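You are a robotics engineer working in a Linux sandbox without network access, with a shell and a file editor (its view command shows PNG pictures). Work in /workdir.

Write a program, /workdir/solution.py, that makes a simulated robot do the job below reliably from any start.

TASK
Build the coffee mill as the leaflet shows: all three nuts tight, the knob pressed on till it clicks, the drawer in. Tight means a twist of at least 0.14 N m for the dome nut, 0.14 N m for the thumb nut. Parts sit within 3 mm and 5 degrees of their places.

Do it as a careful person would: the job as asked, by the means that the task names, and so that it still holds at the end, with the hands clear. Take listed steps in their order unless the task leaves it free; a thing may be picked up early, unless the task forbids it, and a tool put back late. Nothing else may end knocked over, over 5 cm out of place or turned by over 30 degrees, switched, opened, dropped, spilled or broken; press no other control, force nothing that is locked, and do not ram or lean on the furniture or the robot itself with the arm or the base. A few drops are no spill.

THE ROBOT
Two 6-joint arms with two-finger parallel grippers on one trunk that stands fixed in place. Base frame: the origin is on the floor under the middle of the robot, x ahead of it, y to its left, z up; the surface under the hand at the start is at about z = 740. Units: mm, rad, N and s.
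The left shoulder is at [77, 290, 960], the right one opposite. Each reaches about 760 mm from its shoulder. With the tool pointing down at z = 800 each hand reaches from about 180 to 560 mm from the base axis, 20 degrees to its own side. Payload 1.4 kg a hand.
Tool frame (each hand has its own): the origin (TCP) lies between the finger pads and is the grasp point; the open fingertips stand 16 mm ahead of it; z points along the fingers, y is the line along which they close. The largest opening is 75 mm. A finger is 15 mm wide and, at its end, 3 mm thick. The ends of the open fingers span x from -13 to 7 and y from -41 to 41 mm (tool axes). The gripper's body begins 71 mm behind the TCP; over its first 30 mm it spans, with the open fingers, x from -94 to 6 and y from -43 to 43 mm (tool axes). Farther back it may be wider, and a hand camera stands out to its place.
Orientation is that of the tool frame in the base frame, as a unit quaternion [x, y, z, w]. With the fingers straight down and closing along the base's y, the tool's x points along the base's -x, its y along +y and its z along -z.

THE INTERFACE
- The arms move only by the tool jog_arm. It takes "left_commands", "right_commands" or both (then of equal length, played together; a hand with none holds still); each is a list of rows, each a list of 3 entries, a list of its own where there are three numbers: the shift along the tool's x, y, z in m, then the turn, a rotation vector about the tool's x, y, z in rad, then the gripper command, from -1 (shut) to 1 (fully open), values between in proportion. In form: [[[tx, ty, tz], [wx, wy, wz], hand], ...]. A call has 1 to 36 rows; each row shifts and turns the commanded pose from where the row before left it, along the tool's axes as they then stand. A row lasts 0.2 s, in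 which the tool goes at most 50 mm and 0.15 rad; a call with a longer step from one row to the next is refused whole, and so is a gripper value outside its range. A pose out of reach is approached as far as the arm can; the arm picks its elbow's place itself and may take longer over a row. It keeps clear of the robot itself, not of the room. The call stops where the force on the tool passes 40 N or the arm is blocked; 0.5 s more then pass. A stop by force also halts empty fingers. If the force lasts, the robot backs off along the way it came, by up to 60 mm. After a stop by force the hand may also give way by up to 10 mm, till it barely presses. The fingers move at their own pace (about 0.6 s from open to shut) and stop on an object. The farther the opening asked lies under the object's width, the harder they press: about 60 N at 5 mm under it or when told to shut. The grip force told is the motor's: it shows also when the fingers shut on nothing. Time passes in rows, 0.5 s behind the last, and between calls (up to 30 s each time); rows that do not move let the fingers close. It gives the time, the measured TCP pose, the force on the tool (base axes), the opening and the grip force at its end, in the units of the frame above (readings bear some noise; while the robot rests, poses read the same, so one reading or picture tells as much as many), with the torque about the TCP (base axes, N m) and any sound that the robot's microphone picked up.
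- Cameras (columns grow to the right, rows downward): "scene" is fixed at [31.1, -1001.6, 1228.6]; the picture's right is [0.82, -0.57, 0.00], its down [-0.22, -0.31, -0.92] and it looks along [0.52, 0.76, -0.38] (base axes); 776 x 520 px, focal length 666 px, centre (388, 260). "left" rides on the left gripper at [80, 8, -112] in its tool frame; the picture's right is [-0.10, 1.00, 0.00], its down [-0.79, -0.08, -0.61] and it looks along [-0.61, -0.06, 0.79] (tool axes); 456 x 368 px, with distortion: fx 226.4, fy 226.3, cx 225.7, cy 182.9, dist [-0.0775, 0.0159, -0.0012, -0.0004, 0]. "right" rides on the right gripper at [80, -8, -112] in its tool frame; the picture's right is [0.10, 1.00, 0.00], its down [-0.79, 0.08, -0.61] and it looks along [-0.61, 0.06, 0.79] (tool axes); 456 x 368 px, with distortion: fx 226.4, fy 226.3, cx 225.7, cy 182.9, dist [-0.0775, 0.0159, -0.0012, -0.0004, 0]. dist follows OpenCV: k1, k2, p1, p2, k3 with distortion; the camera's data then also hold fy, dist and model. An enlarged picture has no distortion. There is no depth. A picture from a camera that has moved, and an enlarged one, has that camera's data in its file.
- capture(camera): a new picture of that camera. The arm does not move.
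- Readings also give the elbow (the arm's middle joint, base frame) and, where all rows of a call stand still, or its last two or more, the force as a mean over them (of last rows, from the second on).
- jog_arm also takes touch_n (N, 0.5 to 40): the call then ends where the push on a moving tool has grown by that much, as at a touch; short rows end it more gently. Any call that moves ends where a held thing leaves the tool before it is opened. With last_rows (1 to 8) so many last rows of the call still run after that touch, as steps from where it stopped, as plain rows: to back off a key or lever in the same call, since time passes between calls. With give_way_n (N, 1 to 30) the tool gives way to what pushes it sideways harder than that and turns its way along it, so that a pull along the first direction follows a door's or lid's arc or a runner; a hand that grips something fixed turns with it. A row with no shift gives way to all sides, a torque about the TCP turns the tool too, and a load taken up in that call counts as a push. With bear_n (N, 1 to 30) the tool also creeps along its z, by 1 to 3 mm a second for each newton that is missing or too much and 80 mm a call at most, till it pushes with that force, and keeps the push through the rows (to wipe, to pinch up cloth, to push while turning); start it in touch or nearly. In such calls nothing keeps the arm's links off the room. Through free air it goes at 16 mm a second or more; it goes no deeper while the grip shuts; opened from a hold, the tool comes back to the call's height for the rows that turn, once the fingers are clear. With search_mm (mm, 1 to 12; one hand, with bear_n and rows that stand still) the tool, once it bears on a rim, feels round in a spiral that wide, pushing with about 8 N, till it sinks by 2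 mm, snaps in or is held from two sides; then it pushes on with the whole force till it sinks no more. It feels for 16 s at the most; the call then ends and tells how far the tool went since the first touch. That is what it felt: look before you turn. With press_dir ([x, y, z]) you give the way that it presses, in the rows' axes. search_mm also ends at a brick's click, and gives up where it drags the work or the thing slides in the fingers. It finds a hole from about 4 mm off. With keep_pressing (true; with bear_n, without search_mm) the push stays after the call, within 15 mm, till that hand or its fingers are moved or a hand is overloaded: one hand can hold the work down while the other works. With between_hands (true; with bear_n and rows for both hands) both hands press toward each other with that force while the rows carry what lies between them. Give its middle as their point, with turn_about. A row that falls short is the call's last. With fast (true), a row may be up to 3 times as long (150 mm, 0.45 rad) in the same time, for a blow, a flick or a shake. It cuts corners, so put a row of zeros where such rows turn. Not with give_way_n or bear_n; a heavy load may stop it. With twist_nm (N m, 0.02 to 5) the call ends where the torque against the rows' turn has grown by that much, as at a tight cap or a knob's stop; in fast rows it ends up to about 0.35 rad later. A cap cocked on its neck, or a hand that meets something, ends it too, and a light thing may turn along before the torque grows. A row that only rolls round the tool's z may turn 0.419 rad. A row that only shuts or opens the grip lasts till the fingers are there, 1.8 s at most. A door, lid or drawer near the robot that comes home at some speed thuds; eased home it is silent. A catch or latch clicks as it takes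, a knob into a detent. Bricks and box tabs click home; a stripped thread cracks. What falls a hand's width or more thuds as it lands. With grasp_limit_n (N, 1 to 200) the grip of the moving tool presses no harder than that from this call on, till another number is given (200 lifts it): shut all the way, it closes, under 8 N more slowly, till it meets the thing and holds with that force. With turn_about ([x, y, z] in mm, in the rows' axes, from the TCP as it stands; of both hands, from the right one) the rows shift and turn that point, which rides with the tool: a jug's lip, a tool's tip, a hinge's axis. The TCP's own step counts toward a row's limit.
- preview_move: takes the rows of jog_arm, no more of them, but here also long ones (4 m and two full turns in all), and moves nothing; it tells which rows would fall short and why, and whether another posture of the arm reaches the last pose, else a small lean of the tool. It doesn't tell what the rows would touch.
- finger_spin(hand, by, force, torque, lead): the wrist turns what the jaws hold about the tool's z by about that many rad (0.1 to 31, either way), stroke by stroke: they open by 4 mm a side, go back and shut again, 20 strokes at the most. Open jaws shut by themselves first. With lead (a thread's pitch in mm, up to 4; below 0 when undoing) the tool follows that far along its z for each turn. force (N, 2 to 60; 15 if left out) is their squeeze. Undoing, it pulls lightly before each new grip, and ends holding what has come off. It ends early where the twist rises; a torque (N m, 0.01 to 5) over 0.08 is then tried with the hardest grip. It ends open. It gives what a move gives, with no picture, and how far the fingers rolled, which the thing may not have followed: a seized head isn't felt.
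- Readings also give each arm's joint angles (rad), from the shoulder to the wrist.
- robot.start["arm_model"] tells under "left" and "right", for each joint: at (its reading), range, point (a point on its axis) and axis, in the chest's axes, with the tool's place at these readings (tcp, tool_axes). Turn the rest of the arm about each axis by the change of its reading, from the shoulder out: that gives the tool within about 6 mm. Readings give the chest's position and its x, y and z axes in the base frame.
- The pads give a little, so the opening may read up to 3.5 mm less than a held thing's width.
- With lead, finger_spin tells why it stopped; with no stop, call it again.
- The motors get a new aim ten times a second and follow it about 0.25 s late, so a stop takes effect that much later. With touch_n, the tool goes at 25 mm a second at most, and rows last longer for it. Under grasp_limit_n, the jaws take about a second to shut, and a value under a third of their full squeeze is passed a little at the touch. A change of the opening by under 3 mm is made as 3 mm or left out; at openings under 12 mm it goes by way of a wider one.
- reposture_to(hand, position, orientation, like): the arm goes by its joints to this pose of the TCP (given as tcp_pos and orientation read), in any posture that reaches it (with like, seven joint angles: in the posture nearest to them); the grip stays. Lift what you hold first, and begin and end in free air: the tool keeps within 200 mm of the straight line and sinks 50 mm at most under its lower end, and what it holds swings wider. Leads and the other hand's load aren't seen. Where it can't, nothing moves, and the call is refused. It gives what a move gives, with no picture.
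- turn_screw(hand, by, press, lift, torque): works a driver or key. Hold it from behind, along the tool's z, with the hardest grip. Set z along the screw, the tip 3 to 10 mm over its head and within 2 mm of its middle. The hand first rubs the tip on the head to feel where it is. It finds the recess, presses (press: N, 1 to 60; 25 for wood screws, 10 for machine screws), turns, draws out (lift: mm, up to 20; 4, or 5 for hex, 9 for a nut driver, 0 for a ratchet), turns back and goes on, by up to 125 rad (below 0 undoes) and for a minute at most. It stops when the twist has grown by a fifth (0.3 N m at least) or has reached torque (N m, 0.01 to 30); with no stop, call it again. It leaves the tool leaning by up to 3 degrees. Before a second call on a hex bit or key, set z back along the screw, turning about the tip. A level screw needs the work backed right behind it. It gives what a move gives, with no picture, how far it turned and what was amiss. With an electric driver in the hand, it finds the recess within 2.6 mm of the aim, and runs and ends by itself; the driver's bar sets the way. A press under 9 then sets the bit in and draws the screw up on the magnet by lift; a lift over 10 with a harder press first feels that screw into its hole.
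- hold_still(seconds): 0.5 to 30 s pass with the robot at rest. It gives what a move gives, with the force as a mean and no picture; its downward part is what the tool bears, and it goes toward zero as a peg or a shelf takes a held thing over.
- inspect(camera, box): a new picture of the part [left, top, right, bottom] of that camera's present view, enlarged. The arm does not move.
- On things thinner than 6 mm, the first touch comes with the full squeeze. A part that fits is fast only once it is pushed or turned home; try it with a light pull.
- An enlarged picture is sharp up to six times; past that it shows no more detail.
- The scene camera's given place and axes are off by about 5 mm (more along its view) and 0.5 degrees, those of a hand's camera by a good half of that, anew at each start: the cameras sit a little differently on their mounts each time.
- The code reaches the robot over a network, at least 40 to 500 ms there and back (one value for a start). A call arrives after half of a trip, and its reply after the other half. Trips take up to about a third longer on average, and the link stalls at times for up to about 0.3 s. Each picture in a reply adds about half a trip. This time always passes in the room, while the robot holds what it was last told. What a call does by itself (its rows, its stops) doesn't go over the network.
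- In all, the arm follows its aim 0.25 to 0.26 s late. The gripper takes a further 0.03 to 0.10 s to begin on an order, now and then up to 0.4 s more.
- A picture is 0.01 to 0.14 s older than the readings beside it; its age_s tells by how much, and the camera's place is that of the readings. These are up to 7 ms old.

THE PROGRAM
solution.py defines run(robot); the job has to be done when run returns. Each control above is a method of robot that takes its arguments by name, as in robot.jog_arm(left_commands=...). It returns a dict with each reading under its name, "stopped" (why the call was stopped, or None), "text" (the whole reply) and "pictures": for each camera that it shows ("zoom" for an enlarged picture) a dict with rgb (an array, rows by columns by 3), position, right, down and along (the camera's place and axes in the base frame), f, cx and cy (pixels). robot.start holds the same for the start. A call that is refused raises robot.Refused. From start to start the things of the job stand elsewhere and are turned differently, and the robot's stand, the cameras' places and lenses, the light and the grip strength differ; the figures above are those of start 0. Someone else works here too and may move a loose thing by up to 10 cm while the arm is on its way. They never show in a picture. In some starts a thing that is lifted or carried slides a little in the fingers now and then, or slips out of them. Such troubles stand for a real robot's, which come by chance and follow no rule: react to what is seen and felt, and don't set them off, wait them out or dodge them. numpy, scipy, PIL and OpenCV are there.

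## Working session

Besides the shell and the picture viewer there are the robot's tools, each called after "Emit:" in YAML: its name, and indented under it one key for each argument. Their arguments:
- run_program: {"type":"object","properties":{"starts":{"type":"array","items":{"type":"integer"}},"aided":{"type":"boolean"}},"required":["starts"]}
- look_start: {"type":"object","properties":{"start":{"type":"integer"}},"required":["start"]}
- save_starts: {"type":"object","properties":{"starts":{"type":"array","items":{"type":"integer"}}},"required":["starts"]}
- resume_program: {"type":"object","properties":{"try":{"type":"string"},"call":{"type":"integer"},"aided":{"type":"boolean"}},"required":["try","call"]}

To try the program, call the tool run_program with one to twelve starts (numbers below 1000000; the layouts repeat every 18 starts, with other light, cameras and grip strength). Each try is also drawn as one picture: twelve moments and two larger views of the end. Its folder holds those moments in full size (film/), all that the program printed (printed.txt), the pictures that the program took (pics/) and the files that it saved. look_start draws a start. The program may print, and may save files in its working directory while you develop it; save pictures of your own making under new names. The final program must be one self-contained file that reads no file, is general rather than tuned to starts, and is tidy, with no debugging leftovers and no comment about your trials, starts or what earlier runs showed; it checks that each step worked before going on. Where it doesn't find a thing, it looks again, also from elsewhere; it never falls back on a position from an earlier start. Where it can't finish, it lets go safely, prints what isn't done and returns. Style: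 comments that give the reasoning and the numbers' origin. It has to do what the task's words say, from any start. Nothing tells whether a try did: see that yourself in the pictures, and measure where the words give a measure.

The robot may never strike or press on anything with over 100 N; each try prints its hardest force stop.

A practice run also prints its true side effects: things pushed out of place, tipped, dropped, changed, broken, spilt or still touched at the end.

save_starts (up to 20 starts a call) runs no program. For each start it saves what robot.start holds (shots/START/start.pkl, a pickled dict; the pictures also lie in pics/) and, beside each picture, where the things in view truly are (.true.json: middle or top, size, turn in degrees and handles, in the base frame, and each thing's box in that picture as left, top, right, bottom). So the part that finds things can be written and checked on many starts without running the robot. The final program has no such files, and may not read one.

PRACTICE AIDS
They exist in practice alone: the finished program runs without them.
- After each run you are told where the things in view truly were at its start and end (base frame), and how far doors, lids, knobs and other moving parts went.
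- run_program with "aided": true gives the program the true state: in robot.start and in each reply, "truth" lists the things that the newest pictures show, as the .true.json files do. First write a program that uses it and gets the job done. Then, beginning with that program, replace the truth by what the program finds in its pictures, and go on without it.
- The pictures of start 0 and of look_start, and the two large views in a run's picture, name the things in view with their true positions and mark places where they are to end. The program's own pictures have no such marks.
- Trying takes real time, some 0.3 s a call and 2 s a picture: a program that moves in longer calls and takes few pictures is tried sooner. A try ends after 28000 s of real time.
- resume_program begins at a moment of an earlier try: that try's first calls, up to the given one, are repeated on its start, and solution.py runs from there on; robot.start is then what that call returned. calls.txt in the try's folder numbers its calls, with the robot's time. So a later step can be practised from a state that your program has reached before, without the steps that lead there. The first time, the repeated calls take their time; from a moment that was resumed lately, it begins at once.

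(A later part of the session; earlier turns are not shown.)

```bash
cd /workdir; cat src/55_find.py; cat dev/t19.py; cat dev/off.py
```

```text
# ---------------------------------------------------------------------------------------------
# Finding the parts
# ---------------------------------------------------------------------------------------------

PAINTS = ["red", "brown", "wood", "brass", "black", "steel"]
LOOKS = {paint: np.eye(6, dtype=np.float32)[k] for k, paint in enumerate(PAINTS)}
LOOKS["steel"] = np.float32([0, 0, 0, 0, 0.8, 1])
LOOKS["dark"] = np.float32([0, 0, 0, 0, 1, 0.7])
LOOKS["black"] = np.float32([0, 0, 0, 0, 1, 0.3])
CUTS = {"box": 45, "drawer": 18, "hopper": 5, "lid": 1, "stand": 6, "crank": 4, "ring burr": 16, "knob": 13,
        "thumb nut": 6, "spindle": 8, "sleeve": 6, "setting ring": 4, "dome nut": 8}
MISTAKEN = {"box": 4, "spindle": 2, "crank": 2, "drawer": 2, "knob": 6}       # turns that the votes can't tell apart
# Largest and plainest first, since each one found explains away its pixels.
INVENTORY = ["box", "drawer", "hopper", "lid", "stand", "crank", "ring burr", "knob", "thumb nut",
             "thumb nut", "spindle", "sleeve", "setting ring", "dome nut"]


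def leeway(name, T):
    """How a part on the table may be off. The long spindle may rest with its tip on another."""
    middle = apply(T, SHAPES[name].middle)
    ways = [np.eye(6)[:, :2] * 6, lever([EZ], middle, T[:3, 3]) * (0.3 if name == "knob" else 0.08)]
    if name == "spindle":
        ways.append(lever([unit(np.cross(EZ, T[:3, 2]))], apply(T, (0, 0, 7)), T[:3, 3]) * 0.06)
    return np.hstack(ways)


class Finder:
    """Finds parts on the table in pictures of known pose.

    A place inside a part shows that part's paint in every picture. So all pictures vote on the
    paint at each place, a part's cross-section is matched to the votes, and the best few places
    are put to the test by fitting the part's edges."""

    CELL = 2 * TableMap.CELL

    def __init__(self, table, views, solids):
        self.table, self.views, self.solids = table, views, []
        self.grid = table.points(np.moveaxis(np.mgrid[:table.SHAPE[0]:2, :table.SHAPE[1]:2], 0, -1) + 0.5)
        self.on_table = table.inside(self.grid) > -5
        self.paints, self.worths = zip(*map(self.paints_in, views))
        for solid in solids:
            self.explain(*solid)

    def paints_in(self, view):
        """The share of each paint (0 to 255) where the picture falls on the table, and its worth."""
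        image, worth = self.table.lay(view)
        light = np.log(image + 1)
        small, worth = light[::4, ::4], worth[::2, ::2] * (worth[::2, ::2] > 0.2)
        bare = (worth[::2, ::2] > 0) & self.on_table[::2, ::2] & (np.ptp(small, axis=-1) < 0.4)
        plain = np.median(small[bare], 0) if bare.any() else np.zeros(3, np.float32)
        # The table's own colour round each place stands for the light and the camera's cast.
        for tolerance, sigma in ((0.5, 8), (0.25, 4), (0.15, 3)):
            weight = (bare & (np.abs(small - plain).max(-1) < tolerance)).astype(np.float32)[..., None]
            plain = ((cv2.GaussianBlur(small * weight, (0, 0), sigma) + 0.01 * plain)
                     / (cv2.GaussianBlur(weight, (0, 0), sigma)[..., None] + 0.01))
        light -= cv2.resize(plain, light.shape[1::-1])
        # In linear light, gloss adds alike to all three colours and so leaves this hue alone.
        # It was measured as 0 for the red, 0.22 for the brown, 0.44 for wood and 0.58 for brass.
        red, green, blue = cv2.split(np.exp(2.2 * light))
        hue = (green - blue) / np.maximum(red - blue, 1e-3)
        coloured = (red - blue > 0.3 * red) & (red > 0.06) & (hue < 0.75)
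        grey = light[..., 1]
        paint = np.where(coloured, np.digitize(hue, [0.1, 0.33, 0.51]),
                         np.where(grey < -0.55, 4, np.where(np.abs(grey) > 0.17, 5, 6)))
        shares = [cv2.resize(np.uint8(255) * (paint == k), worth.shape[::-1], interpolation=cv2.INTER_AREA)
                  for k in range(len(PAINTS))]
        return np.array(shares), np.minimum(worth, 1.2)

    def explain(self, shape, T):
        self.solids.append((shape, T))
        for view, worth in zip(self.views, self.worths):
            covered = np.zeros(worth.shape, np.uint8)
            for corners in shape.solids:
                corners = apply(T, corners)
                corners[:, 2] = np.minimum(corners[:, 2], view.eye[2] - 20)
                shadow = view.eye + (corners - view.eye) * (TABLE - view.eye[2]) / (corners - view.eye)[:, 2:]
                cv2.fillConvexPoly(covered, cv2.convexHull(np.int32(self.index(shadow).round())), 1)
            worth[cv2.dilate(covered, np.ones((3, 3), np.uint8)) > 0] = 0

    def index(self, points):
        """Column and row in the grid."""
        return ((points - self.grid[0, 0]) / self.CELL)[..., 1::-1]

    def votes(self, height, paints):
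        """For each of the paints, the share of the pictures that show it so high over each place."""
        total, weight = 0, 0.5      # one poor picture alone doesn't carry the vote
        for view, shares, worth in zip(self.views, self.paints, self.worths):
            scale = (view.eye[2] - TABLE) / (view.eye[2] - TABLE - height)
            if scale > 0:
                stretch = np.c_[scale * np.eye(2), (1 - scale) * self.index(view.eye)]
                layers = np.array([cv2.warpAffine(layer, stretch, worth.shape[::-1], flags=cv2.WARP_INVERSE_MAP + 1)
                                   for layer in (worth, *(worth * np.tensordot(
                                       LOOKS[paint], shares, 1) / 255 for paint in paints))])
                total, weight = total + layers[1:], weight + layers[0]
        return total / weight

    def candidates(self, name, count):
        """The poses at which the part's cross-section best matches the votes."""
        shape, rest = SHAPES[name], resting(name)
        height = CUTS[name]
        paints = sorted(set(shape.paints))
        votes = self.votes(height, paints)
        half = int(shape.radius / self.CELL) + 5
        cut = np.insert(np.moveaxis(np.mgrid[-half:half + 1, -half:half + 1], 0, -1) * self.CELL, 2, height, -1)
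        best, yaws = np.full(self.on_table.shape, -1.0), np.zeros(self.on_table.shape)
        steps = 1 if name not in ALIKE and name not in LYING else 48
        for yaw in np.arange(steps) * 2 * np.pi / steps:
            depths = np.maximum.reduceat(shape.heights(upright(0, 0, 0, yaw) @ rest, cut), shape.firsts, -1)
            inside, which = np.clip(0.5 - depths.min(-1) / self.CELL, 0, 1), depths.argmin(-1)
            around = (depths.min(-1) > 4) & (depths.min(-1) < 12)
            score = 0
            for paint, vote in zip(paints, votes):
                own = inside * (np.array(shape.paints)[which] == paint) / inside.sum()
                if own.any():
                    score = score + cv2.filter2D(vote, -1, own - own.sum() * around / around.sum())
            yaws[score > best] = yaw
            best = np.maximum(best, score)
        best[~self.on_table] = -1
        peaks = np.argwhere(best == cv2.dilate(best, np.ones((9, 9), np.uint8)))
        peaks = sorted(map(tuple, peaks), key=lambda peak: -best[peak])[:count]
        return [(best[peak], upright(*self.grid[peak], yaws[peak]) @ rest) for peak in peaks]

    def best_views(self, shape, T, count=4):
        points = apply(T, shape.knots[::len(shape.knots) // 20 + 1])

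        def worth(view):
            seen = view.shows(view.project(points), 5) & ((points - view.eye) @ view.T[:3, 2] > 30)
            for solid, where in self.solids:
                seen &= ~solid.hides(where, points, view.eye)
            return seen.mean() ** 2 * min(view.scale_at(points.mean(0)), 1.3)

        return sorted(self.views, key=worth)[-count:]

    def test(self, name, T):
        """Fit a part's edges from about the pose T; gives the pose, and how well they fit."""
        shape, middle = SHAPES[name], apply(T, SHAPES[name].middle)
        views = self.best_views(shape, T)
        blockers = [solid for solid in self.solids if solid[0].distance(solid[1], middle) < 200]
        starts = [pose(middle) @ turn @ shifted(T, -middle) for turn in turns(MISTAKEN.get(name, 1))]
        return max((fit(shape, start, views, leeway(name, start), 8, blockers) for start in starts),
                   key=lambda result: result[1])

    def find(self, name):
        results = [(*self.test(name, T), vote) for vote, T in self.candidates(name, 4)]
        return sorted(results, key=lambda result: -result[1] - result[2])
from off import *
import time
for n in map(int,sys.argv[1:]):
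    job,views,things=survey(n); t=time.time(); F=Finder(job.eyes.map,views,[(TRUNK,np.eye(4))]); out=[]
    for name in INVENTORY:
        res=F.find(name); T,b,vt=res[0]; F.explain(SHAPES[name],T); m=apply(T,SHAPES[name].middle)
        th=min([x for x in things if x.name==name],key=lambda x:norm(x.middle-m),default=None)
        err=norm((th.middle-m)[:2]) if th else 0
        dy=0 if th is None or (name not in ALIKE and name!='spindle') else np.degrees(wrap(yaw_of(T)-yaw_of(th.T),2*np.pi/ALIKE.get(name,1)))
        k=2 if name=='thumb nut' and not any(o.startswith('thum') for o in out) else 1
        out.append(f"{name[:4]} {b:.2f}+{vt:.2f}/{res[k][1]:.2f}+{res[k][2]:.2f}"+(f" !!{err:.0f},{dy:.0f}" if err>10 or abs(dy)>5 else ''))
    print(n,f'{time.time()-t:.0f}s',' | '.join(out).replace('0.','.'),flush=True)
import sys; sys.path.insert(0,'/workdir')
from solution import *
import json
def pic(f):
    d=json.load(open(f[:-4]+'.json')); d['rgb']=cv2.imread(f)[...,::-1]; return d
import glob
def replay(run, job, calls=None):
    """(call, arm, view) of the hand pictures of a run, located"""
    log=pickle.load(open(run+'/log.pkl','rb')); files=[f for f in sorted(glob.glob(run+'/pics/*.png'),key=lambda f:int(os.path.basename(f).split('_')[0])) if not os.path.basename(f).startswith('000')]
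    shots=[e for e in log if e[1] in('capture','inspect')]; files=files[-len(shots):]
    arms={a.side:a for a in job.arms}; wide={}; out=[]; k=0
    for n,name,kw,r in log:
        if name in('jog_arm','hold_still'):
            for a in job.arms: a.read(r); a.bias=np.zeros(6)
            continue
        f=files[k]; k+=1
        if kw['camera']=='scene' or (calls and not calls[0]<=n<=calls[1]): continue
        a=arms[kw['camera']]; v=View(pic(f))
        if name=='capture':
            job.eyes.place(v,a,a.T); v.located=job.eyes.map.locate(v,10) is not None; wide[a.side]=v
        else:
            if a.side not in wide: continue
            w=wide[a.side]; v.T=w.T@inv(w.given)@v.given; v.located=w.located
            v.blind=cv2.dilate(gripper(round(a.width)).draw(np.zeros(v.blind.shape,np.uint8),w.T@inv(a.mount),v),np.ones((5,5),np.uint8))>0
        out.append((n,a.side,v))
    return out
def survey(n): return loads_state(f'/workdir/v/survey{n}.pkl')
```

```bash
cd /workdir; cat src/10_geometry.py src/20_camera.py src/25_shapes.py src/26_parts.py
```

```text
from functools import cached_property, lru_cache
from itertools import combinations, groupby, product

import cv2
import numpy as np
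from scipy.linalg import block_diag
from scipy.optimize import linear_sum_assignment
from scipy.spatial import ConvexHull
from scipy.spatial.transform import Rotation

TABLE = 740.0                       # height of the table top, from the task
EX, EY, EZ = np.eye(3)


class Trouble(Exception):
    """A step did not work out."""


# ---------------------------------------------------------------------------------------------
# Geometry. Poses are 4 x 4 matrices in mm; a small change of pose is (shift, rotation vector).
# ---------------------------------------------------------------------------------------------

def rot(vector):
    return cv2.Rodrigues(np.asarray(vector, float))[0]


def rotvec(R):
    sine = np.array([R[2, 1] - R[1, 2], R[0, 2] - R[2, 0], R[1, 0] - R[0, 1]]) / 2
    size, cosine = norm(sine), (np.trace(R) - 1) / 2
    if cosine < -0.9:               # the sine says little about the axis near half a turn
        return Rotation.from_matrix(R).as_rotvec()
    return sine * (np.arctan2(size, cosine) / size) if size > 1e-9 else sine


def norm(v):
    return np.linalg.norm(v, axis=-1)


def unit(v):
    return v / np.maximum(norm(v), 1e-9)[..., None]


def wrap(angle, period=2 * np.pi):
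    return (angle + period / 2) % period - period / 2


def clockwise(start, end, back=0.5):
    """The turn from one heading to another, as a nut is tightened, or up to so far back."""
    return (start - end + back) % (2 * np.pi) - back


def pose(place=(0, 0, 0), R=np.eye(3)):
    T = np.eye(4)
    T[:3, :3], T[:3, 3] = R, place
    return T


def upright(x, y, z=TABLE, yaw=0.0):
    return pose((x, y, z), rot(EZ * yaw))


def inv(T):
    return pose(-T[:3, 3] @ T[:3, :3], T[:3, :3].T)


def apply(T, points):
    return np.asarray(points, float) @ T[:3, :3].T + T[:3, 3]


def shifted(T, shift):
    return pose(T[:3, 3] + shift, T[:3, :3])


def nudged(T, change):
    """T after a shift and a turn about its own origin, both in the outer axes."""
    return pose(T[:3, 3] + change[:3], rot(change[3:]) @ T[:3, :3])


def change_between(A, B):
    return np.r_[B[:3, 3] - A[:3, 3], rotvec(B[:3, :3] @ A[:3, :3].T)]


def yaw_of(T):
    return np.arctan2(T[1, 0], T[0, 0])


def tilt_of(T):
    return np.arccos(np.clip(T[2, 2], -1, 1))


def heading(angle):
    return np.array([np.cos(angle), np.sin(angle), 0.0])


def hand_axes(yaw, lean=0.0):
    """Fingers down, leaning out towards the heading yaw, with the camera behind them."""
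    return rot(EZ * yaw) @ rot(-EY * lean) @ np.diag([-1.0, 1.0, -1.0])


def lever(axes, pivots, point):
    """Change of a pose at the point (6 x n) for a unit turn about each of the axes."""
    return np.vstack([np.cross(axes, point - pivots).T, np.transpose(axes)])


def gently(count):
    """The parts of a way that so many steps reach, with a gentle start and end."""
    speeds = np.minimum(np.minimum(np.arange(count), np.arange(count)[::-1]) * 0.4 + 0.3, 1)
    return np.cumsum(speeds) / speeds.sum()


def slopes(function, steps):
    """Value and Jacobian of a function of a small change, by finite differences."""
    value = function(np.zeros(len(steps)))
    return value, np.stack([(function(d) - value) / d.sum() for d in np.diag(steps)], -1)


POSE_STEPS = np.array([1e-2] * 3 + [1e-4] * 3)


# ---------------------------------------------------------------------------------------------
# Pictures, and the table's grain as the frame of reference
# ---------------------------------------------------------------------------------------------

class View:
    """A picture and the pose T of the camera that took it."""

    def __init__(self, picture):
        self.rgb = np.ascontiguousarray(picture["rgb"], np.uint8)
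        self.size = np.array(self.rgb.shape[1::-1])
        axes = np.array([picture["right"], picture["down"], picture["along"]]).T
        self.given = pose(picture["position"], Rotation.from_matrix(axes).as_matrix())
        self.T = self.given
        self.f = np.array([picture["f"], picture.get("fy", picture["f"])])
        self.centre = np.array([picture["cx"], picture["cy"]]) - 0.5    # pixel centres at 0, 1, ...
        self.dist = picture.get("dist")
        self.blind = np.zeros(self.rgb.shape[:2], bool)                 # covered by the hand
        self.cache = {}

    @property
    def eye(self):
        return self.T[:3, 3]

    def project(self, points, T=None):
        T = self.T if T is None else T
        local = (points - T[:3, 3]) @ T[:3, :3]
        flat = np.clip(local[..., :2] / np.maximum(local[..., 2:], 1e-3), -1.7, 1.7)
        if self.dist is not None:
            k1, k2, p1, p2, k3 = self.dist
            x, y = flat[..., 0], flat[..., 1]
            r2 = x * x + y * y
            gain = 1 + r2 * (k1 + r2 * (k2 + r2 * k3)) + 2 * (p1 * y + p2 * x)
            flat = np.stack([x * gain + p2 * r2, y * gain + p1 * r2], -1)
        return flat * self.f + self.centre

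    def rays(self, pixels, T=None):
        flat = (np.asarray(pixels, float) - self.centre) / self.f
        if self.dist is not None:
            flat = cv2.undistortPoints(flat.reshape(-1, 1, 2), np.eye(3),
                                       np.array(self.dist, float)).reshape(flat.shape)
        T = self.T if T is None else T
        return np.concatenate([flat, np.ones_like(flat[..., :1])], -1) @ T[:3, :3].T

    def on_level(self, pixels, z=TABLE, T=None):
        T = self.T if T is None else T
        rays = self.rays(pixels, T)
        return T[:3, 3] + rays * (z - T[2, 3]) / np.minimum(rays[..., 2:], -1e-3)

    def shows(self, pixels, margin=2):
        inside = np.all((pixels >= margin) & (pixels <= self.size - 1 - margin), -1)
        index = np.clip(pixels, 0, self.size - 1).astype(int)
        return inside & ~self.blind[index[..., 1], index[..., 0]]

    def scale_at(self, point):
        """Pixels per mm."""
        return self.f[0] / max((point - self.eye) @ self.T[:3, 2], 1.0)

    def blurred(self, sigma):
        sigma = round(sigma, 1)
        if sigma not in self.cache:
            self.cache[sigma] = cv2.GaussianBlur(self.rgb.astype(np.float32), (0, 0), sigma)
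        return self.cache[sigma]


def sample(image, pixels):
    """Bilinear lookup at an array of pixels (..., 2)."""
    flat = np.asarray(pixels, np.float32).reshape(-1, 2)
    count = len(flat)
    flat = np.resize(flat, (count // 1024 + 1, 1024, 2))      # remap wants a map under 32768 wide
    values = cv2.remap(image, flat, None, cv2.INTER_LINEAR, borderMode=cv2.BORDER_REPLICATE)
    return values.reshape(-1, *image.shape[2:])[:count].reshape(*np.shape(pixels)[:-1],
                                                                *image.shape[2:])


class TableMap:
    """The speckled table top seen from above.

    The arm's readings are off by degrees, but a hand picture laid onto this map gives its camera's
    true pose to a fraction of a millimetre, since some hundred patches of grain match."""

    CELL = 1.5                      # mm; the speckles are 5 to 10 mm across
    CORNER = np.array([120.0, -750.0])
    SHAPE = (600, 1000)             # a little more than both arms can reach
    PATCH = 14                      # half a patch, in cells

    def __init__(self):
        self.grain = np.zeros(self.SHAPE, np.float32)
        self.edges = None           # lines round the table top
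        self.coarse = self.points(np.moveaxis(np.mgrid[:self.SHAPE[0]:5, :self.SHAPE[1]:5], 0, -1))

    def points(self, cells):
        return np.insert(self.CORNER + np.asarray(cells) * self.CELL, 2, TABLE, axis=-1)

    def cells(self, points):
        index = np.rint((np.asarray(points)[..., :2] - self.CORNER) / self.CELL).astype(int)
        index = np.clip(index, 0, np.array(self.SHAPE) - 1)
        return index[..., 0], index[..., 1]

    def spread(self, coarse):
        return cv2.warpAffine(coarse.astype(np.float32), np.array([[5.0, 0, 0], [0, 5.0, 0]]),
                              self.SHAPE[::-1], borderMode=cv2.BORDER_REPLICATE)

    def lay(self, view):
        """The picture as it falls on the table's plane, and how many pixels a cell gets."""
        pixels = self.spread(view.project(self.coarse))
        seen = cv2.remap((~view.blind).astype(np.uint8), pixels, None, cv2.INTER_NEAREST)
        # Along the line of sight the picture is foreshortened, and that limits its worth.
        finest = view.f[0] * self.CELL * (view.eye[2] - TABLE) / norm(self.coarse - view.eye) ** 2
        return cv2.remap(view.blurred(0.6), pixels, None, cv2.INTER_LINEAR), seen * self.spread(finest)

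    def grain_of(self, view):
        """Speckles of the grey, not too dark areas, brought to an even contrast; and their worth."""
        image, worth = self.lay(view)
        red, green, blue = cv2.split(cv2.GaussianBlur(image, (0, 0), 1.5))
        high = np.maximum(np.maximum(red, green), blue)
        low = np.minimum(np.minimum(red, green), blue)
        grey = (worth > 0.3) & (high - low < 0.25 * high) & (high > 45)
        grey = cv2.erode(grey.astype(np.float32), np.ones((5, 5), np.uint8))

        def mean(values, sigma):
            return (cv2.GaussianBlur(values * grey, (0, 0), sigma)
                    / (cv2.GaussianBlur(grey, (0, 0), sigma) + 1e-4))

        light = np.log(cv2.cvtColor(image, cv2.COLOR_RGB2GRAY) + 5)
        detail = mean(light, 1.0) - mean(light, 4.0)
        detail /= np.sqrt(mean(detail ** 2, 8.0)) + 0.004
        return np.clip(detail, -2, 2) * grey, np.minimum(worth, 1.2) * grey

    def blend(self, views):
        """The views' common grain, with the finer views counting for more."""
        total, weight = 0, 1e-3
        for view in views:
            grain, worth = self.grain_of(view)
            total, weight = total + grain * worth ** 2, weight + worth ** 2
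        return total / weight

    def survey(self, views):
        """Take the grain from views of known pose. The table is where they agree on it."""
        grains = [self.grain_of(view) for view in views]
        total = sum(grain * worth ** 2 for grain, worth in grains)
        weight = sum(worth ** 2 for _, worth in grains) + 1e-3
        self.grain = total / weight
        agreed = np.zeros(self.SHAPE, bool)
        for (grain, worth), view in zip(grains, views):
            if view.dist is not None:       # the scene camera's tiles would only agree with themselves
                other = (total - grain * worth ** 2) / (weight - worth ** 2)
                both, own, others = (cv2.GaussianBlur(a * b, (0, 0), 5) for a, b in
                                     ((grain, other), (grain, grain), (other, other)))
                agreed |= (both > 0.65 * np.sqrt((own + 0.05) * (others + 0.05))) & (grain * other != 0)
        agreed = cv2.morphologyEx(agreed.astype(np.uint8), cv2.MORPH_OPEN, np.ones((9, 9), np.uint8))
        _, labels, stats, _ = cv2.connectedComponentsWithStats(agreed)
        cells = np.argwhere(labels == 1 + np.argmax(stats[1:, cv2.CC_STAT_AREA]))
        self.edges = ConvexHull(self.points(cells)[:, :2]).equations

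    def inside(self, points):
        """How far points lie inside the table's edge. The outline found is up to 20 mm too wide."""
        return -(points[..., :2] @ self.edges[:, :2].T + self.edges[:, 2]).max(-1) - 15

    def match(self, grain, other, search):
        """Places in one grain, and the same places in the other, up to search mm away."""
        half, search = self.PATCH, int(search / self.CELL) + 1
        span = half + search
        filled = cv2.blur(((grain != 0) & (other != 0)).astype(np.float32), (2 * half, 2 * half))
        spots, shifts = [], []
        for i, j in np.argwhere(filled[span:-span:half, span:-span:half] > 0.8) * half + span:
            scores = cv2.matchTemplate(other[i - span:i + span, j - span:j + span],
                                       grain[i - half:i + half, j - half:j + half],
                                       cv2.TM_CCOEFF_NORMED)
            _, best, _, (b, a) = cv2.minMaxLoc(scores)
            if best > 0.55 and 0 < a < 2 * search and 0 < b < 2 * search:
                low, high = scores[[a - 1, a], [b, b - 1]], scores[[a + 1, a], [b, b + 1]]
                fine = (low - high) / (2 * (low + high - 2 * best) - 1e-9)  # a parabola's peak
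                # Along a straight edge, such as a floor board's, the match is undecided.
                if scores[max(a - 4, 0):a + 5:8, max(b - 4, 0):b + 5:4].max() < best - 0.15:
                    spots.append([i - 0.5, j - 0.5])
                    shifts.append(np.array([a, b]) + fine - search)
        spots = np.reshape(spots, (-1, 2))
        return self.points(spots), self.points(spots + np.reshape(shifts, (-1, 2)))

    def locate(self, view, doubt):
        """Move the camera, now off by up to doubt mm on the table, to its true pose.

        Gives the pose's covariance, or None (and leaves the pose) if too little table matches."""
        guess = view.T
        prior = np.diag(1 / np.square([doubt / 2] * 3 + [doubt / 400] * 3))
        search = doubt
        for _ in range(4):
            seeming, points = self.match(self.grain_of(view)[0], self.grain, search)
            if len(points) < 12:
                break
            pixels, before = view.project(seeming), view.project(points)
            for tolerance in (search / 2, search / 4, 1.0, 0.5, 0.3, 0.3):
                miss, J = slopes(lambda d: view.project(points, nudged(view.T, d)) - pixels,
                                 POSE_STEPS)
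                H, pull = normal_equations(miss, J, tolerance)
                view.T = nudged(view.T, -np.linalg.solve(
                    H + prior, pull + prior @ change_between(guess, view.T)))
            if np.sum(norm(miss) < 0.7) >= 15 and np.median(norm(pixels - before)) < 3:
                return np.linalg.inv(H + prior)
            search = max(search / 3, 5)
        view.T = guess
        return None


def normal_equations(miss, J, tolerance):
    """For matches that miss by so many pixels; those beyond the tolerance count less and less."""
    # Overlapping patches share their noise: count each as good to 0.3 px only.
    weight = 1 / (1 + (norm(miss) / tolerance) ** 2) ** 2 / 0.3 ** 2
    return np.einsum("n,nai,naj->ij", weight, J, J), np.einsum("n,nai,na->i", weight, J, miss)


# ---------------------------------------------------------------------------------------------
# Shapes, and fitting them to pictures
# ---------------------------------------------------------------------------------------------

def circle(radius, z, at=(0, 0)):
    angles = np.linspace(0, 2 * np.pi, 41 if radius > 5 else 21)
    return np.c_[at[0] + radius * np.cos(angles), at[1] + radius * np.sin(angles), 0 * angles + z]


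def turned(*profile, at=(0, 0)):
    """Corners of a round body from the (radius, height) pairs of its profile."""
    return np.vstack([circle(radius, z, at)[1:] for radius, z in profile])


def rod(radius, low, high, at=(0, 0)):
    return turned((radius, low), (radius, high), at=at)


def block(xs, ys, zs):
    """Corners of a box; a single number stands for the span from minus to plus that much."""
    spans = [span if np.ndim(span) else (-span, span) for span in (xs, ys, zs)]
    return np.stack(np.meshgrid(*spans), -1).reshape(-1, 3).astype(float)


def rectangle(xs, ys, zs):
    """The closed outline of a box that is flat along one axis, given there as [position]."""
    return block(xs, ys, zs)[[0, 1, 3, 2, 0]]


def thinned(points, cell=3.0):
    return points[np.unique(np.floor(points / cell), axis=0, return_index=True)[1]]


class Shape:
    """A union of convex solids, each given by its paint and corners, with lines on the surface."""

    def __init__(self, *solids, lines=()):
        self.paints = [paint for paint, _ in solids]
        self.solids = [corners for _, corners in solids]
        self.corners = np.vstack(self.solids)
        self.middle = (self.corners.min(0) + self.corners.max(0)) / 2
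        self.radius = norm(self.corners - self.middle).max()
        planes, ends, sides = [], [], []
        for corners in self.solids:
            hull = ConvexHull(corners)
            planes.append(np.unique(hull.equations.round(4), axis=0))
            face, opposite = np.nonzero(hull.neighbors > np.arange(len(hull.neighbors))[:, None])
            ends.append(corners[hull.simplices[face[:, None], (opposite[:, None] + [1, 2]) % 3]])
            sides.append(hull.equations[np.c_[face, hull.neighbors[face, opposite]], :3])
        for line in lines:
            ends.append(np.stack([line[:-1], line[1:]], 1))
            sides.append(0 * ends[-1])
        self.planes = np.vstack(planes).astype(np.float32)
        self.firsts = np.cumsum([0] + [len(p) for p in planes[:-1]])
        ends, sides = np.vstack(ends), np.vstack(sides)
        flatness = np.sum(sides[:, 0] * sides[:, 1], -1)
        real = flatness < 0.9999
        self.ends, self.sides, self.sharp = ends[real], sides[real], flatness[real] < 0.75
        self.knots = thinned(self.corners)

    @cached_property
    def wire(self):
        """Points along all edges."""
        return thinned(np.vstack([np.linspace(a, b, int(norm(b - a) / 2) + 2) for a, b in self.ends]))

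    def heights(self, T, points):
        """Of the points over each face's plane."""
        local = apply(inv(T), points).astype(np.float32)
        return local @ self.planes[:, :3].T + self.planes[:, 3]

    def distance(self, T, points):
        """From each point to the surface; negative inside, and a little low near corners."""
        return np.maximum.reduceat(self.heights(T, points), self.firsts, -1).min(-1)

    def gap(self, T, other, where):
        """The room between this shape and another; only roughly where it is over 25 mm."""
        apart = self.distance(T, apply(where, other.middle)) - other.radius
        if apart > 25:
            return apart
        return min(self.distance(T, apply(where, other.wire)).min(),
                   other.distance(where, apply(T, self.knots)).min())

    def hides(self, T, points, eye, skin=0.25):
        """Whether the line from each point to the eye runs deeper than skin through a solid."""
        near, far = self.heights(T, points) + skin, self.heights(T, eye) + skin
        crossing = near / np.where(near == far, 1e-6, near - far)
        enters = np.maximum.reduceat(np.where(near > far, crossing, 0), self.firsts, -1)
        leaves = np.minimum.reduceat(np.where(near <= far, crossing, 1), self.firsts, -1)
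        return np.any(np.minimum(leaves, 1) > np.maximum(enters, 0), -1)

    def outline(self, T, view, blockers=(), count=400):
        """Evenly spread points on the visible edges, and the edges' directions, in own axes."""
        facing = np.einsum("nsi,ni->ns", self.sides, apply(inv(T), view.eye) - self.ends[:, 0]) >= 0
        ends = self.ends[(facing[:, 0] != facing[:, 1]) | (self.sharp & facing[:, 0])]
        pixels = view.project(apply(T, ends))
        lengths = np.minimum(norm(pixels[:, 1] - pixels[:, 0]), 1000) + 1e-6
        run = np.cumsum(lengths)
        at = np.linspace(0, run[-1], int(min(run[-1] / 2, count)) + 2)[1:-1]
        edge = np.searchsorted(run, at)
        along = ends[edge, 1] - ends[edge, 0]
        points = ends[edge, 1] - along * ((run[edge] - at) / lengths[edge])[:, None]
        world = apply(T, points)
        seen = view.shows(view.project(world), 3)
        for shape, where, skin in [(self, T, 0.25)] + [(*blocker, -0.7) for blocker in blockers]:
            seen[seen] = ~shape.hides(where, world[seen], view.eye, skin)
        return points[seen], unit(along[seen])

    def draw(self, image, T, view, values=None):
        """Fill the solids into an image of the view, the far ones first."""
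        solids = [apply(T, corners) for corners in self.solids]
        for k in np.argsort([-norm(corners.mean(0) - view.eye) for corners in solids]):
            hull = cv2.convexHull(np.rint(view.project(solids[k]) * 8).astype(np.int32))
            cv2.fillConvexPoly(image, hull, 1 if values is None else int(values[k]), shift=3)
        return image


def edges_near(view, pixels, normals, reach):
    """The offset along each normal of the likeliest edge within reach px, and its strength."""
    step = max(reach / 8, 0.7)
    offsets = np.arange(-9, 10) * step
    light = np.log(sample(view.blurred(0.7 * 2 ** round(np.log2(step / 0.7))),
                          pixels[:, None] + offsets[:, None] * normals[:, None]) + 15)
    slope = norm(light[:, 2:] - light[:, :-2]) / np.sqrt(3)
    low, mid, high = slope[:, :-2], slope[:, 1:-1], slope[:, 2:]
    offsets = offsets[2:-2] + step * (low - high) / np.minimum(2 * (low + high - 2 * mid), -1e-6)
    strength = np.where((mid >= low) & (mid > high), mid ** 2 / (mid ** 2 + 0.08 ** 2), 0)
    best = np.argmax(np.sqrt(mid) * strength * np.exp(-1.5 * (offsets / reach) ** 2), 1)
    rows = np.arange(len(best))
    return np.clip(offsets[rows, best], -9 * step, 9 * step), strength[rows, best]


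def fit(shape, T, views, freedom, reach, blockers=()):
    """Move a shape from T until its edges lie on those in the pictures, up to reach mm away.

    The columns of freedom are the changes of pose that are likely (one standard deviation).
    Gives the pose, and the share of the visible outline that the pictures bear out."""
    start, x = T, np.zeros(freedom.shape[1])
    middle = apply(T, shape.middle)
    scales = [view.scale_at(middle) for view in views]
    rounds = int(np.log(max(reach * max(scales) / 2.5, 1)) / np.log(1.5)) + 3
    for k in range(rounds):
        if k % 3 == 0:
            outlines = [shape.outline(T, view, blockers) for view in views]
        H, pull, borne = np.eye(len(x)), -x, []
        for view, scale, (points, along) in zip(views, scales, outlines):
            if len(points) < 8:
                continue
            world = apply(T, points)
            pixels = view.project(world)
            normals = unit(view.project(world + 0.1 * along @ T[:3, :3].T) - pixels) @ QUARTER_TURN
            span = max(reach * scale / 1.5 ** k, 2.5)
            offsets, strength = edges_near(view, pixels, normals, span)
            push = np.stack([np.sum((view.project(world + 0.1 * e) - pixels) * normals, -1) / 0.1
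                             for e in np.eye(3)], -1)
            J = np.c_[push, np.cross(world - T[:3, 3], push)] @ freedom
            weight, step = strength, np.zeros(len(x))
            for _ in range(4):      # neighbouring points err alike, so each counts for little
                gain = J.T * weight / (span / 2) ** 2
                step = np.linalg.solve(np.eye(len(x)) + gain @ J, gain @ offsets - x)
                weight = strength / (1 + ((offsets - J @ step) / (span / 4)) ** 2)
            H, pull = H + gain @ J, pull + gain @ offsets
            borne.append(strength * (np.abs(offsets) < max(1.0, 0.4 * scale)))
        if not borne:
            return start, 0.0
        x = x + np.linalg.solve(H, pull)
        T = nudged(start, freedom @ x)
    return T, np.concatenate(borne).mean()


QUARTER_TURN = np.array([[0.0, 1.0], [-1.0, 0.0]])


# ---------------------------------------------------------------------------------------------
# The mill's parts and the gripper. All sizes were measured in enlarged pictures, in mm. A part's
# origin is at its foot and on its axis, and its z points up as in the finished mill.
# ---------------------------------------------------------------------------------------------

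TOP = 88.0                          # of the box; its drawer opens towards -y
FLOOR = 12.5                        # of the drawer's opening
DEPTH = 116.0                       # of the drawer, behind its panel
STUDS = [(54.2, 54.2), (-54.2, -54.2)]
EARS = [(76.7, 0), (-76.7, 0)]          # the holes in the hopper's arms
PIN = (85, 0)                       # on the crank, for the knob
FORWARD = rot(EX * np.pi / 2).T     # lays a turned body along -y

SHAPES = {
    "box": Shape(("brown", block(74, 74, (3.2, FLOOR))), ("brown", block(69.8, 69.8, (FLOOR, 78.5))),
                 ("brown", block(73, 73, (78.5, TOP))),
                 *[("steel", rod(3, TOP, 104, at)) for at in STUDS],
                 lines=[circle(20, TOP), rectangle(51.2, [-69.8], (FLOOR + 0.1, 51)),
                        rectangle(40.5, [-69.8], (55.4, 72.8))]),
    "spindle": Shape(("dark", rod(3, 0, 7.2)), ("dark", turned((14.7, 7.2), (7, 31.3))),
                     ("steel", rod(4.9, 31.3, 120.6)), ("steel", rod(4.3, 120.6, 128.5)),
                     ("steel", turned((2.9, 128.5), (2.9, 133.7), (2.1, 134.5)))),
    "ring burr": Shape(("dark", rod(19.2, 0, 20.8)), ("dark", rod(27, 20.8, 23.8)),
                       ("dark", turned((19.6, 23.8), (19.6, 31.5), (18.6, 33))),
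                       lines=[circle(16, 33)]),
    "hopper": Shape(("red", rod(26, 4, 14)), ("red", turned((26, 14), (42.6, 36), (42.6, 44.6))),
                    ("red", rod(10.1, 32.5, 63)), ("red", block(70, 10, (2, 7))),
                    *[("red", rod(11.8, 0, 8, at)) for at in EARS],
                    lines=[circle(39.6, 44.6), circle(5.5, 63),
                           *[circle(3.7, 8, at) for at in EARS]]),
    "thumb nut": Shape(("brass", rod(10.9, 0.8, 11)), lines=[circle(10.5, 12), circle(3.4, 12)]),
    "lid": Shape(("brass", rod(44.1, 0, 1.7)), ("brass", rod(15.5, 5.7, 16)),
                 lines=[circle(10.6, 16)]),
    "sleeve": Shape(("black", rod(8.9, 0, 12)), lines=[circle(5.8, 11.8)]),
    "setting ring": Shape(("steel", rod(17.2, 0.7, 7.3)), lines=[circle(16.6, 8), circle(5.65, 7.3)]),
    "crank": Shape(("black", block(10.9, 10.9, (0, 7.8))), ("black", block((10.9, 77), 6, (1, 7.2))),
                   ("black", rod(10.6, 0, 8.2, PIN)), ("steel", rod(2.9, 8.2, 24, PIN)),
                   lines=[rectangle(3.9, 3.9, [7.8])]),
    "dome nut": Shape(("steel", rod(10.9, 0.8, 9.6)), ("steel", turned((9, 11), (6.6, 16), (1, 18)))),
    "knob": Shape(("wood", rod(9.1, 0, 18)),
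                  ("wood", turned((9.1, 18), (15, 23), (15, 33.5), (13, 36.5), (6.5, 39)))),
    "drawer": Shape(("wood", block(49.4, (0, DEPTH), (0, 35.2))), ("brown", block(55.2, (-8, 0), (1.2, 41))),
                    ("steel", rod(8.8, 18, 28, (0, 21.5)) @ FORWARD),
                    ("steel", rod(5, 8, 18, (0, 21.5)) @ FORWARD),
                    lines=[rectangle(45.8, (3.6, DEPTH - 3.6), [35.2])]),
    "stand": Shape(("wood", rod(28, 0, 12)), lines=[circle(4, 12)]),
    # Details of the box and of the spindle that are measured by themselves.
    "stud": Shape(("steel", rod(2.9, 96.5, 104))),
    "square": Shape(("steel", np.vstack([block(3.6, 3.6, (120.6, 126)), block(3, 3, [128.5])])),
                    ("steel", turned((2.9, 128.5), (2.9, 133.7), (2.1, 134.5)))),
}

# The robot's platform, its post and the columns of its arms, in the base frame.
TRUNK = Shape(("black", block((-200, 170), 430, (790, 865))), ("black", rod(70, 865, 1600, (-47, 0))),
              *[("black", rod(60, 865, 1010, (60, y))) for y in (300, -300)])
TIP = 16.0                          # the fingertips stand so far ahead of the TCP


@lru_cache(maxsize=None)
def gripper(opening, whole=False):
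    """The hand in its tool frame, whole with the camera. The fingers are triangles that widen away from the camera."""
    inner = opening / 2
    levels = [block((back, 6), (inner, inner + thick), [z]) for back, thick, z in
              [(-6, 3, TIP), (-31, 8, -12), (-58, 15, -33), (-96, 21, -47), (-96, 24, -71)]]
    fingers = [np.vstack(levels[k:k + 2]) * [1, side, 1] for k in range(4) for side in (1, -1)]
    body = [block((-96, 7), 46, (-95, -60)), block((-78, -10), 34, (-210, -95))]
    camera = [block((68, 102), 24, (-140, -98)), block((-10, 68), 20, (-140, -120))]
    return Shape(*[("black", corners) for corners in fingers + body + whole * camera])


def fingertips(opening):
    """The fingers' ends exactly as the hand camera sees them; only their outer edges count."""
    end = np.vstack([block(5.75, (0.05, 2.9), [15.5]), block((-27.5, 5.75), [0.05], [-12.5]),
                     [[5.75, 7.9, -12.5], [-27.5, 5.9, -12.5]]]) + [0, opening / 2, 0]
    shape = Shape(("black", end), ("black", end * [1, -1, 1]))
    real = np.any(shape.ends[..., 2] > 0, 1)
    shape.ends, shape.sides, shape.sharp = shape.ends[real], shape.sides[real], ~real[real]
    return shape
```

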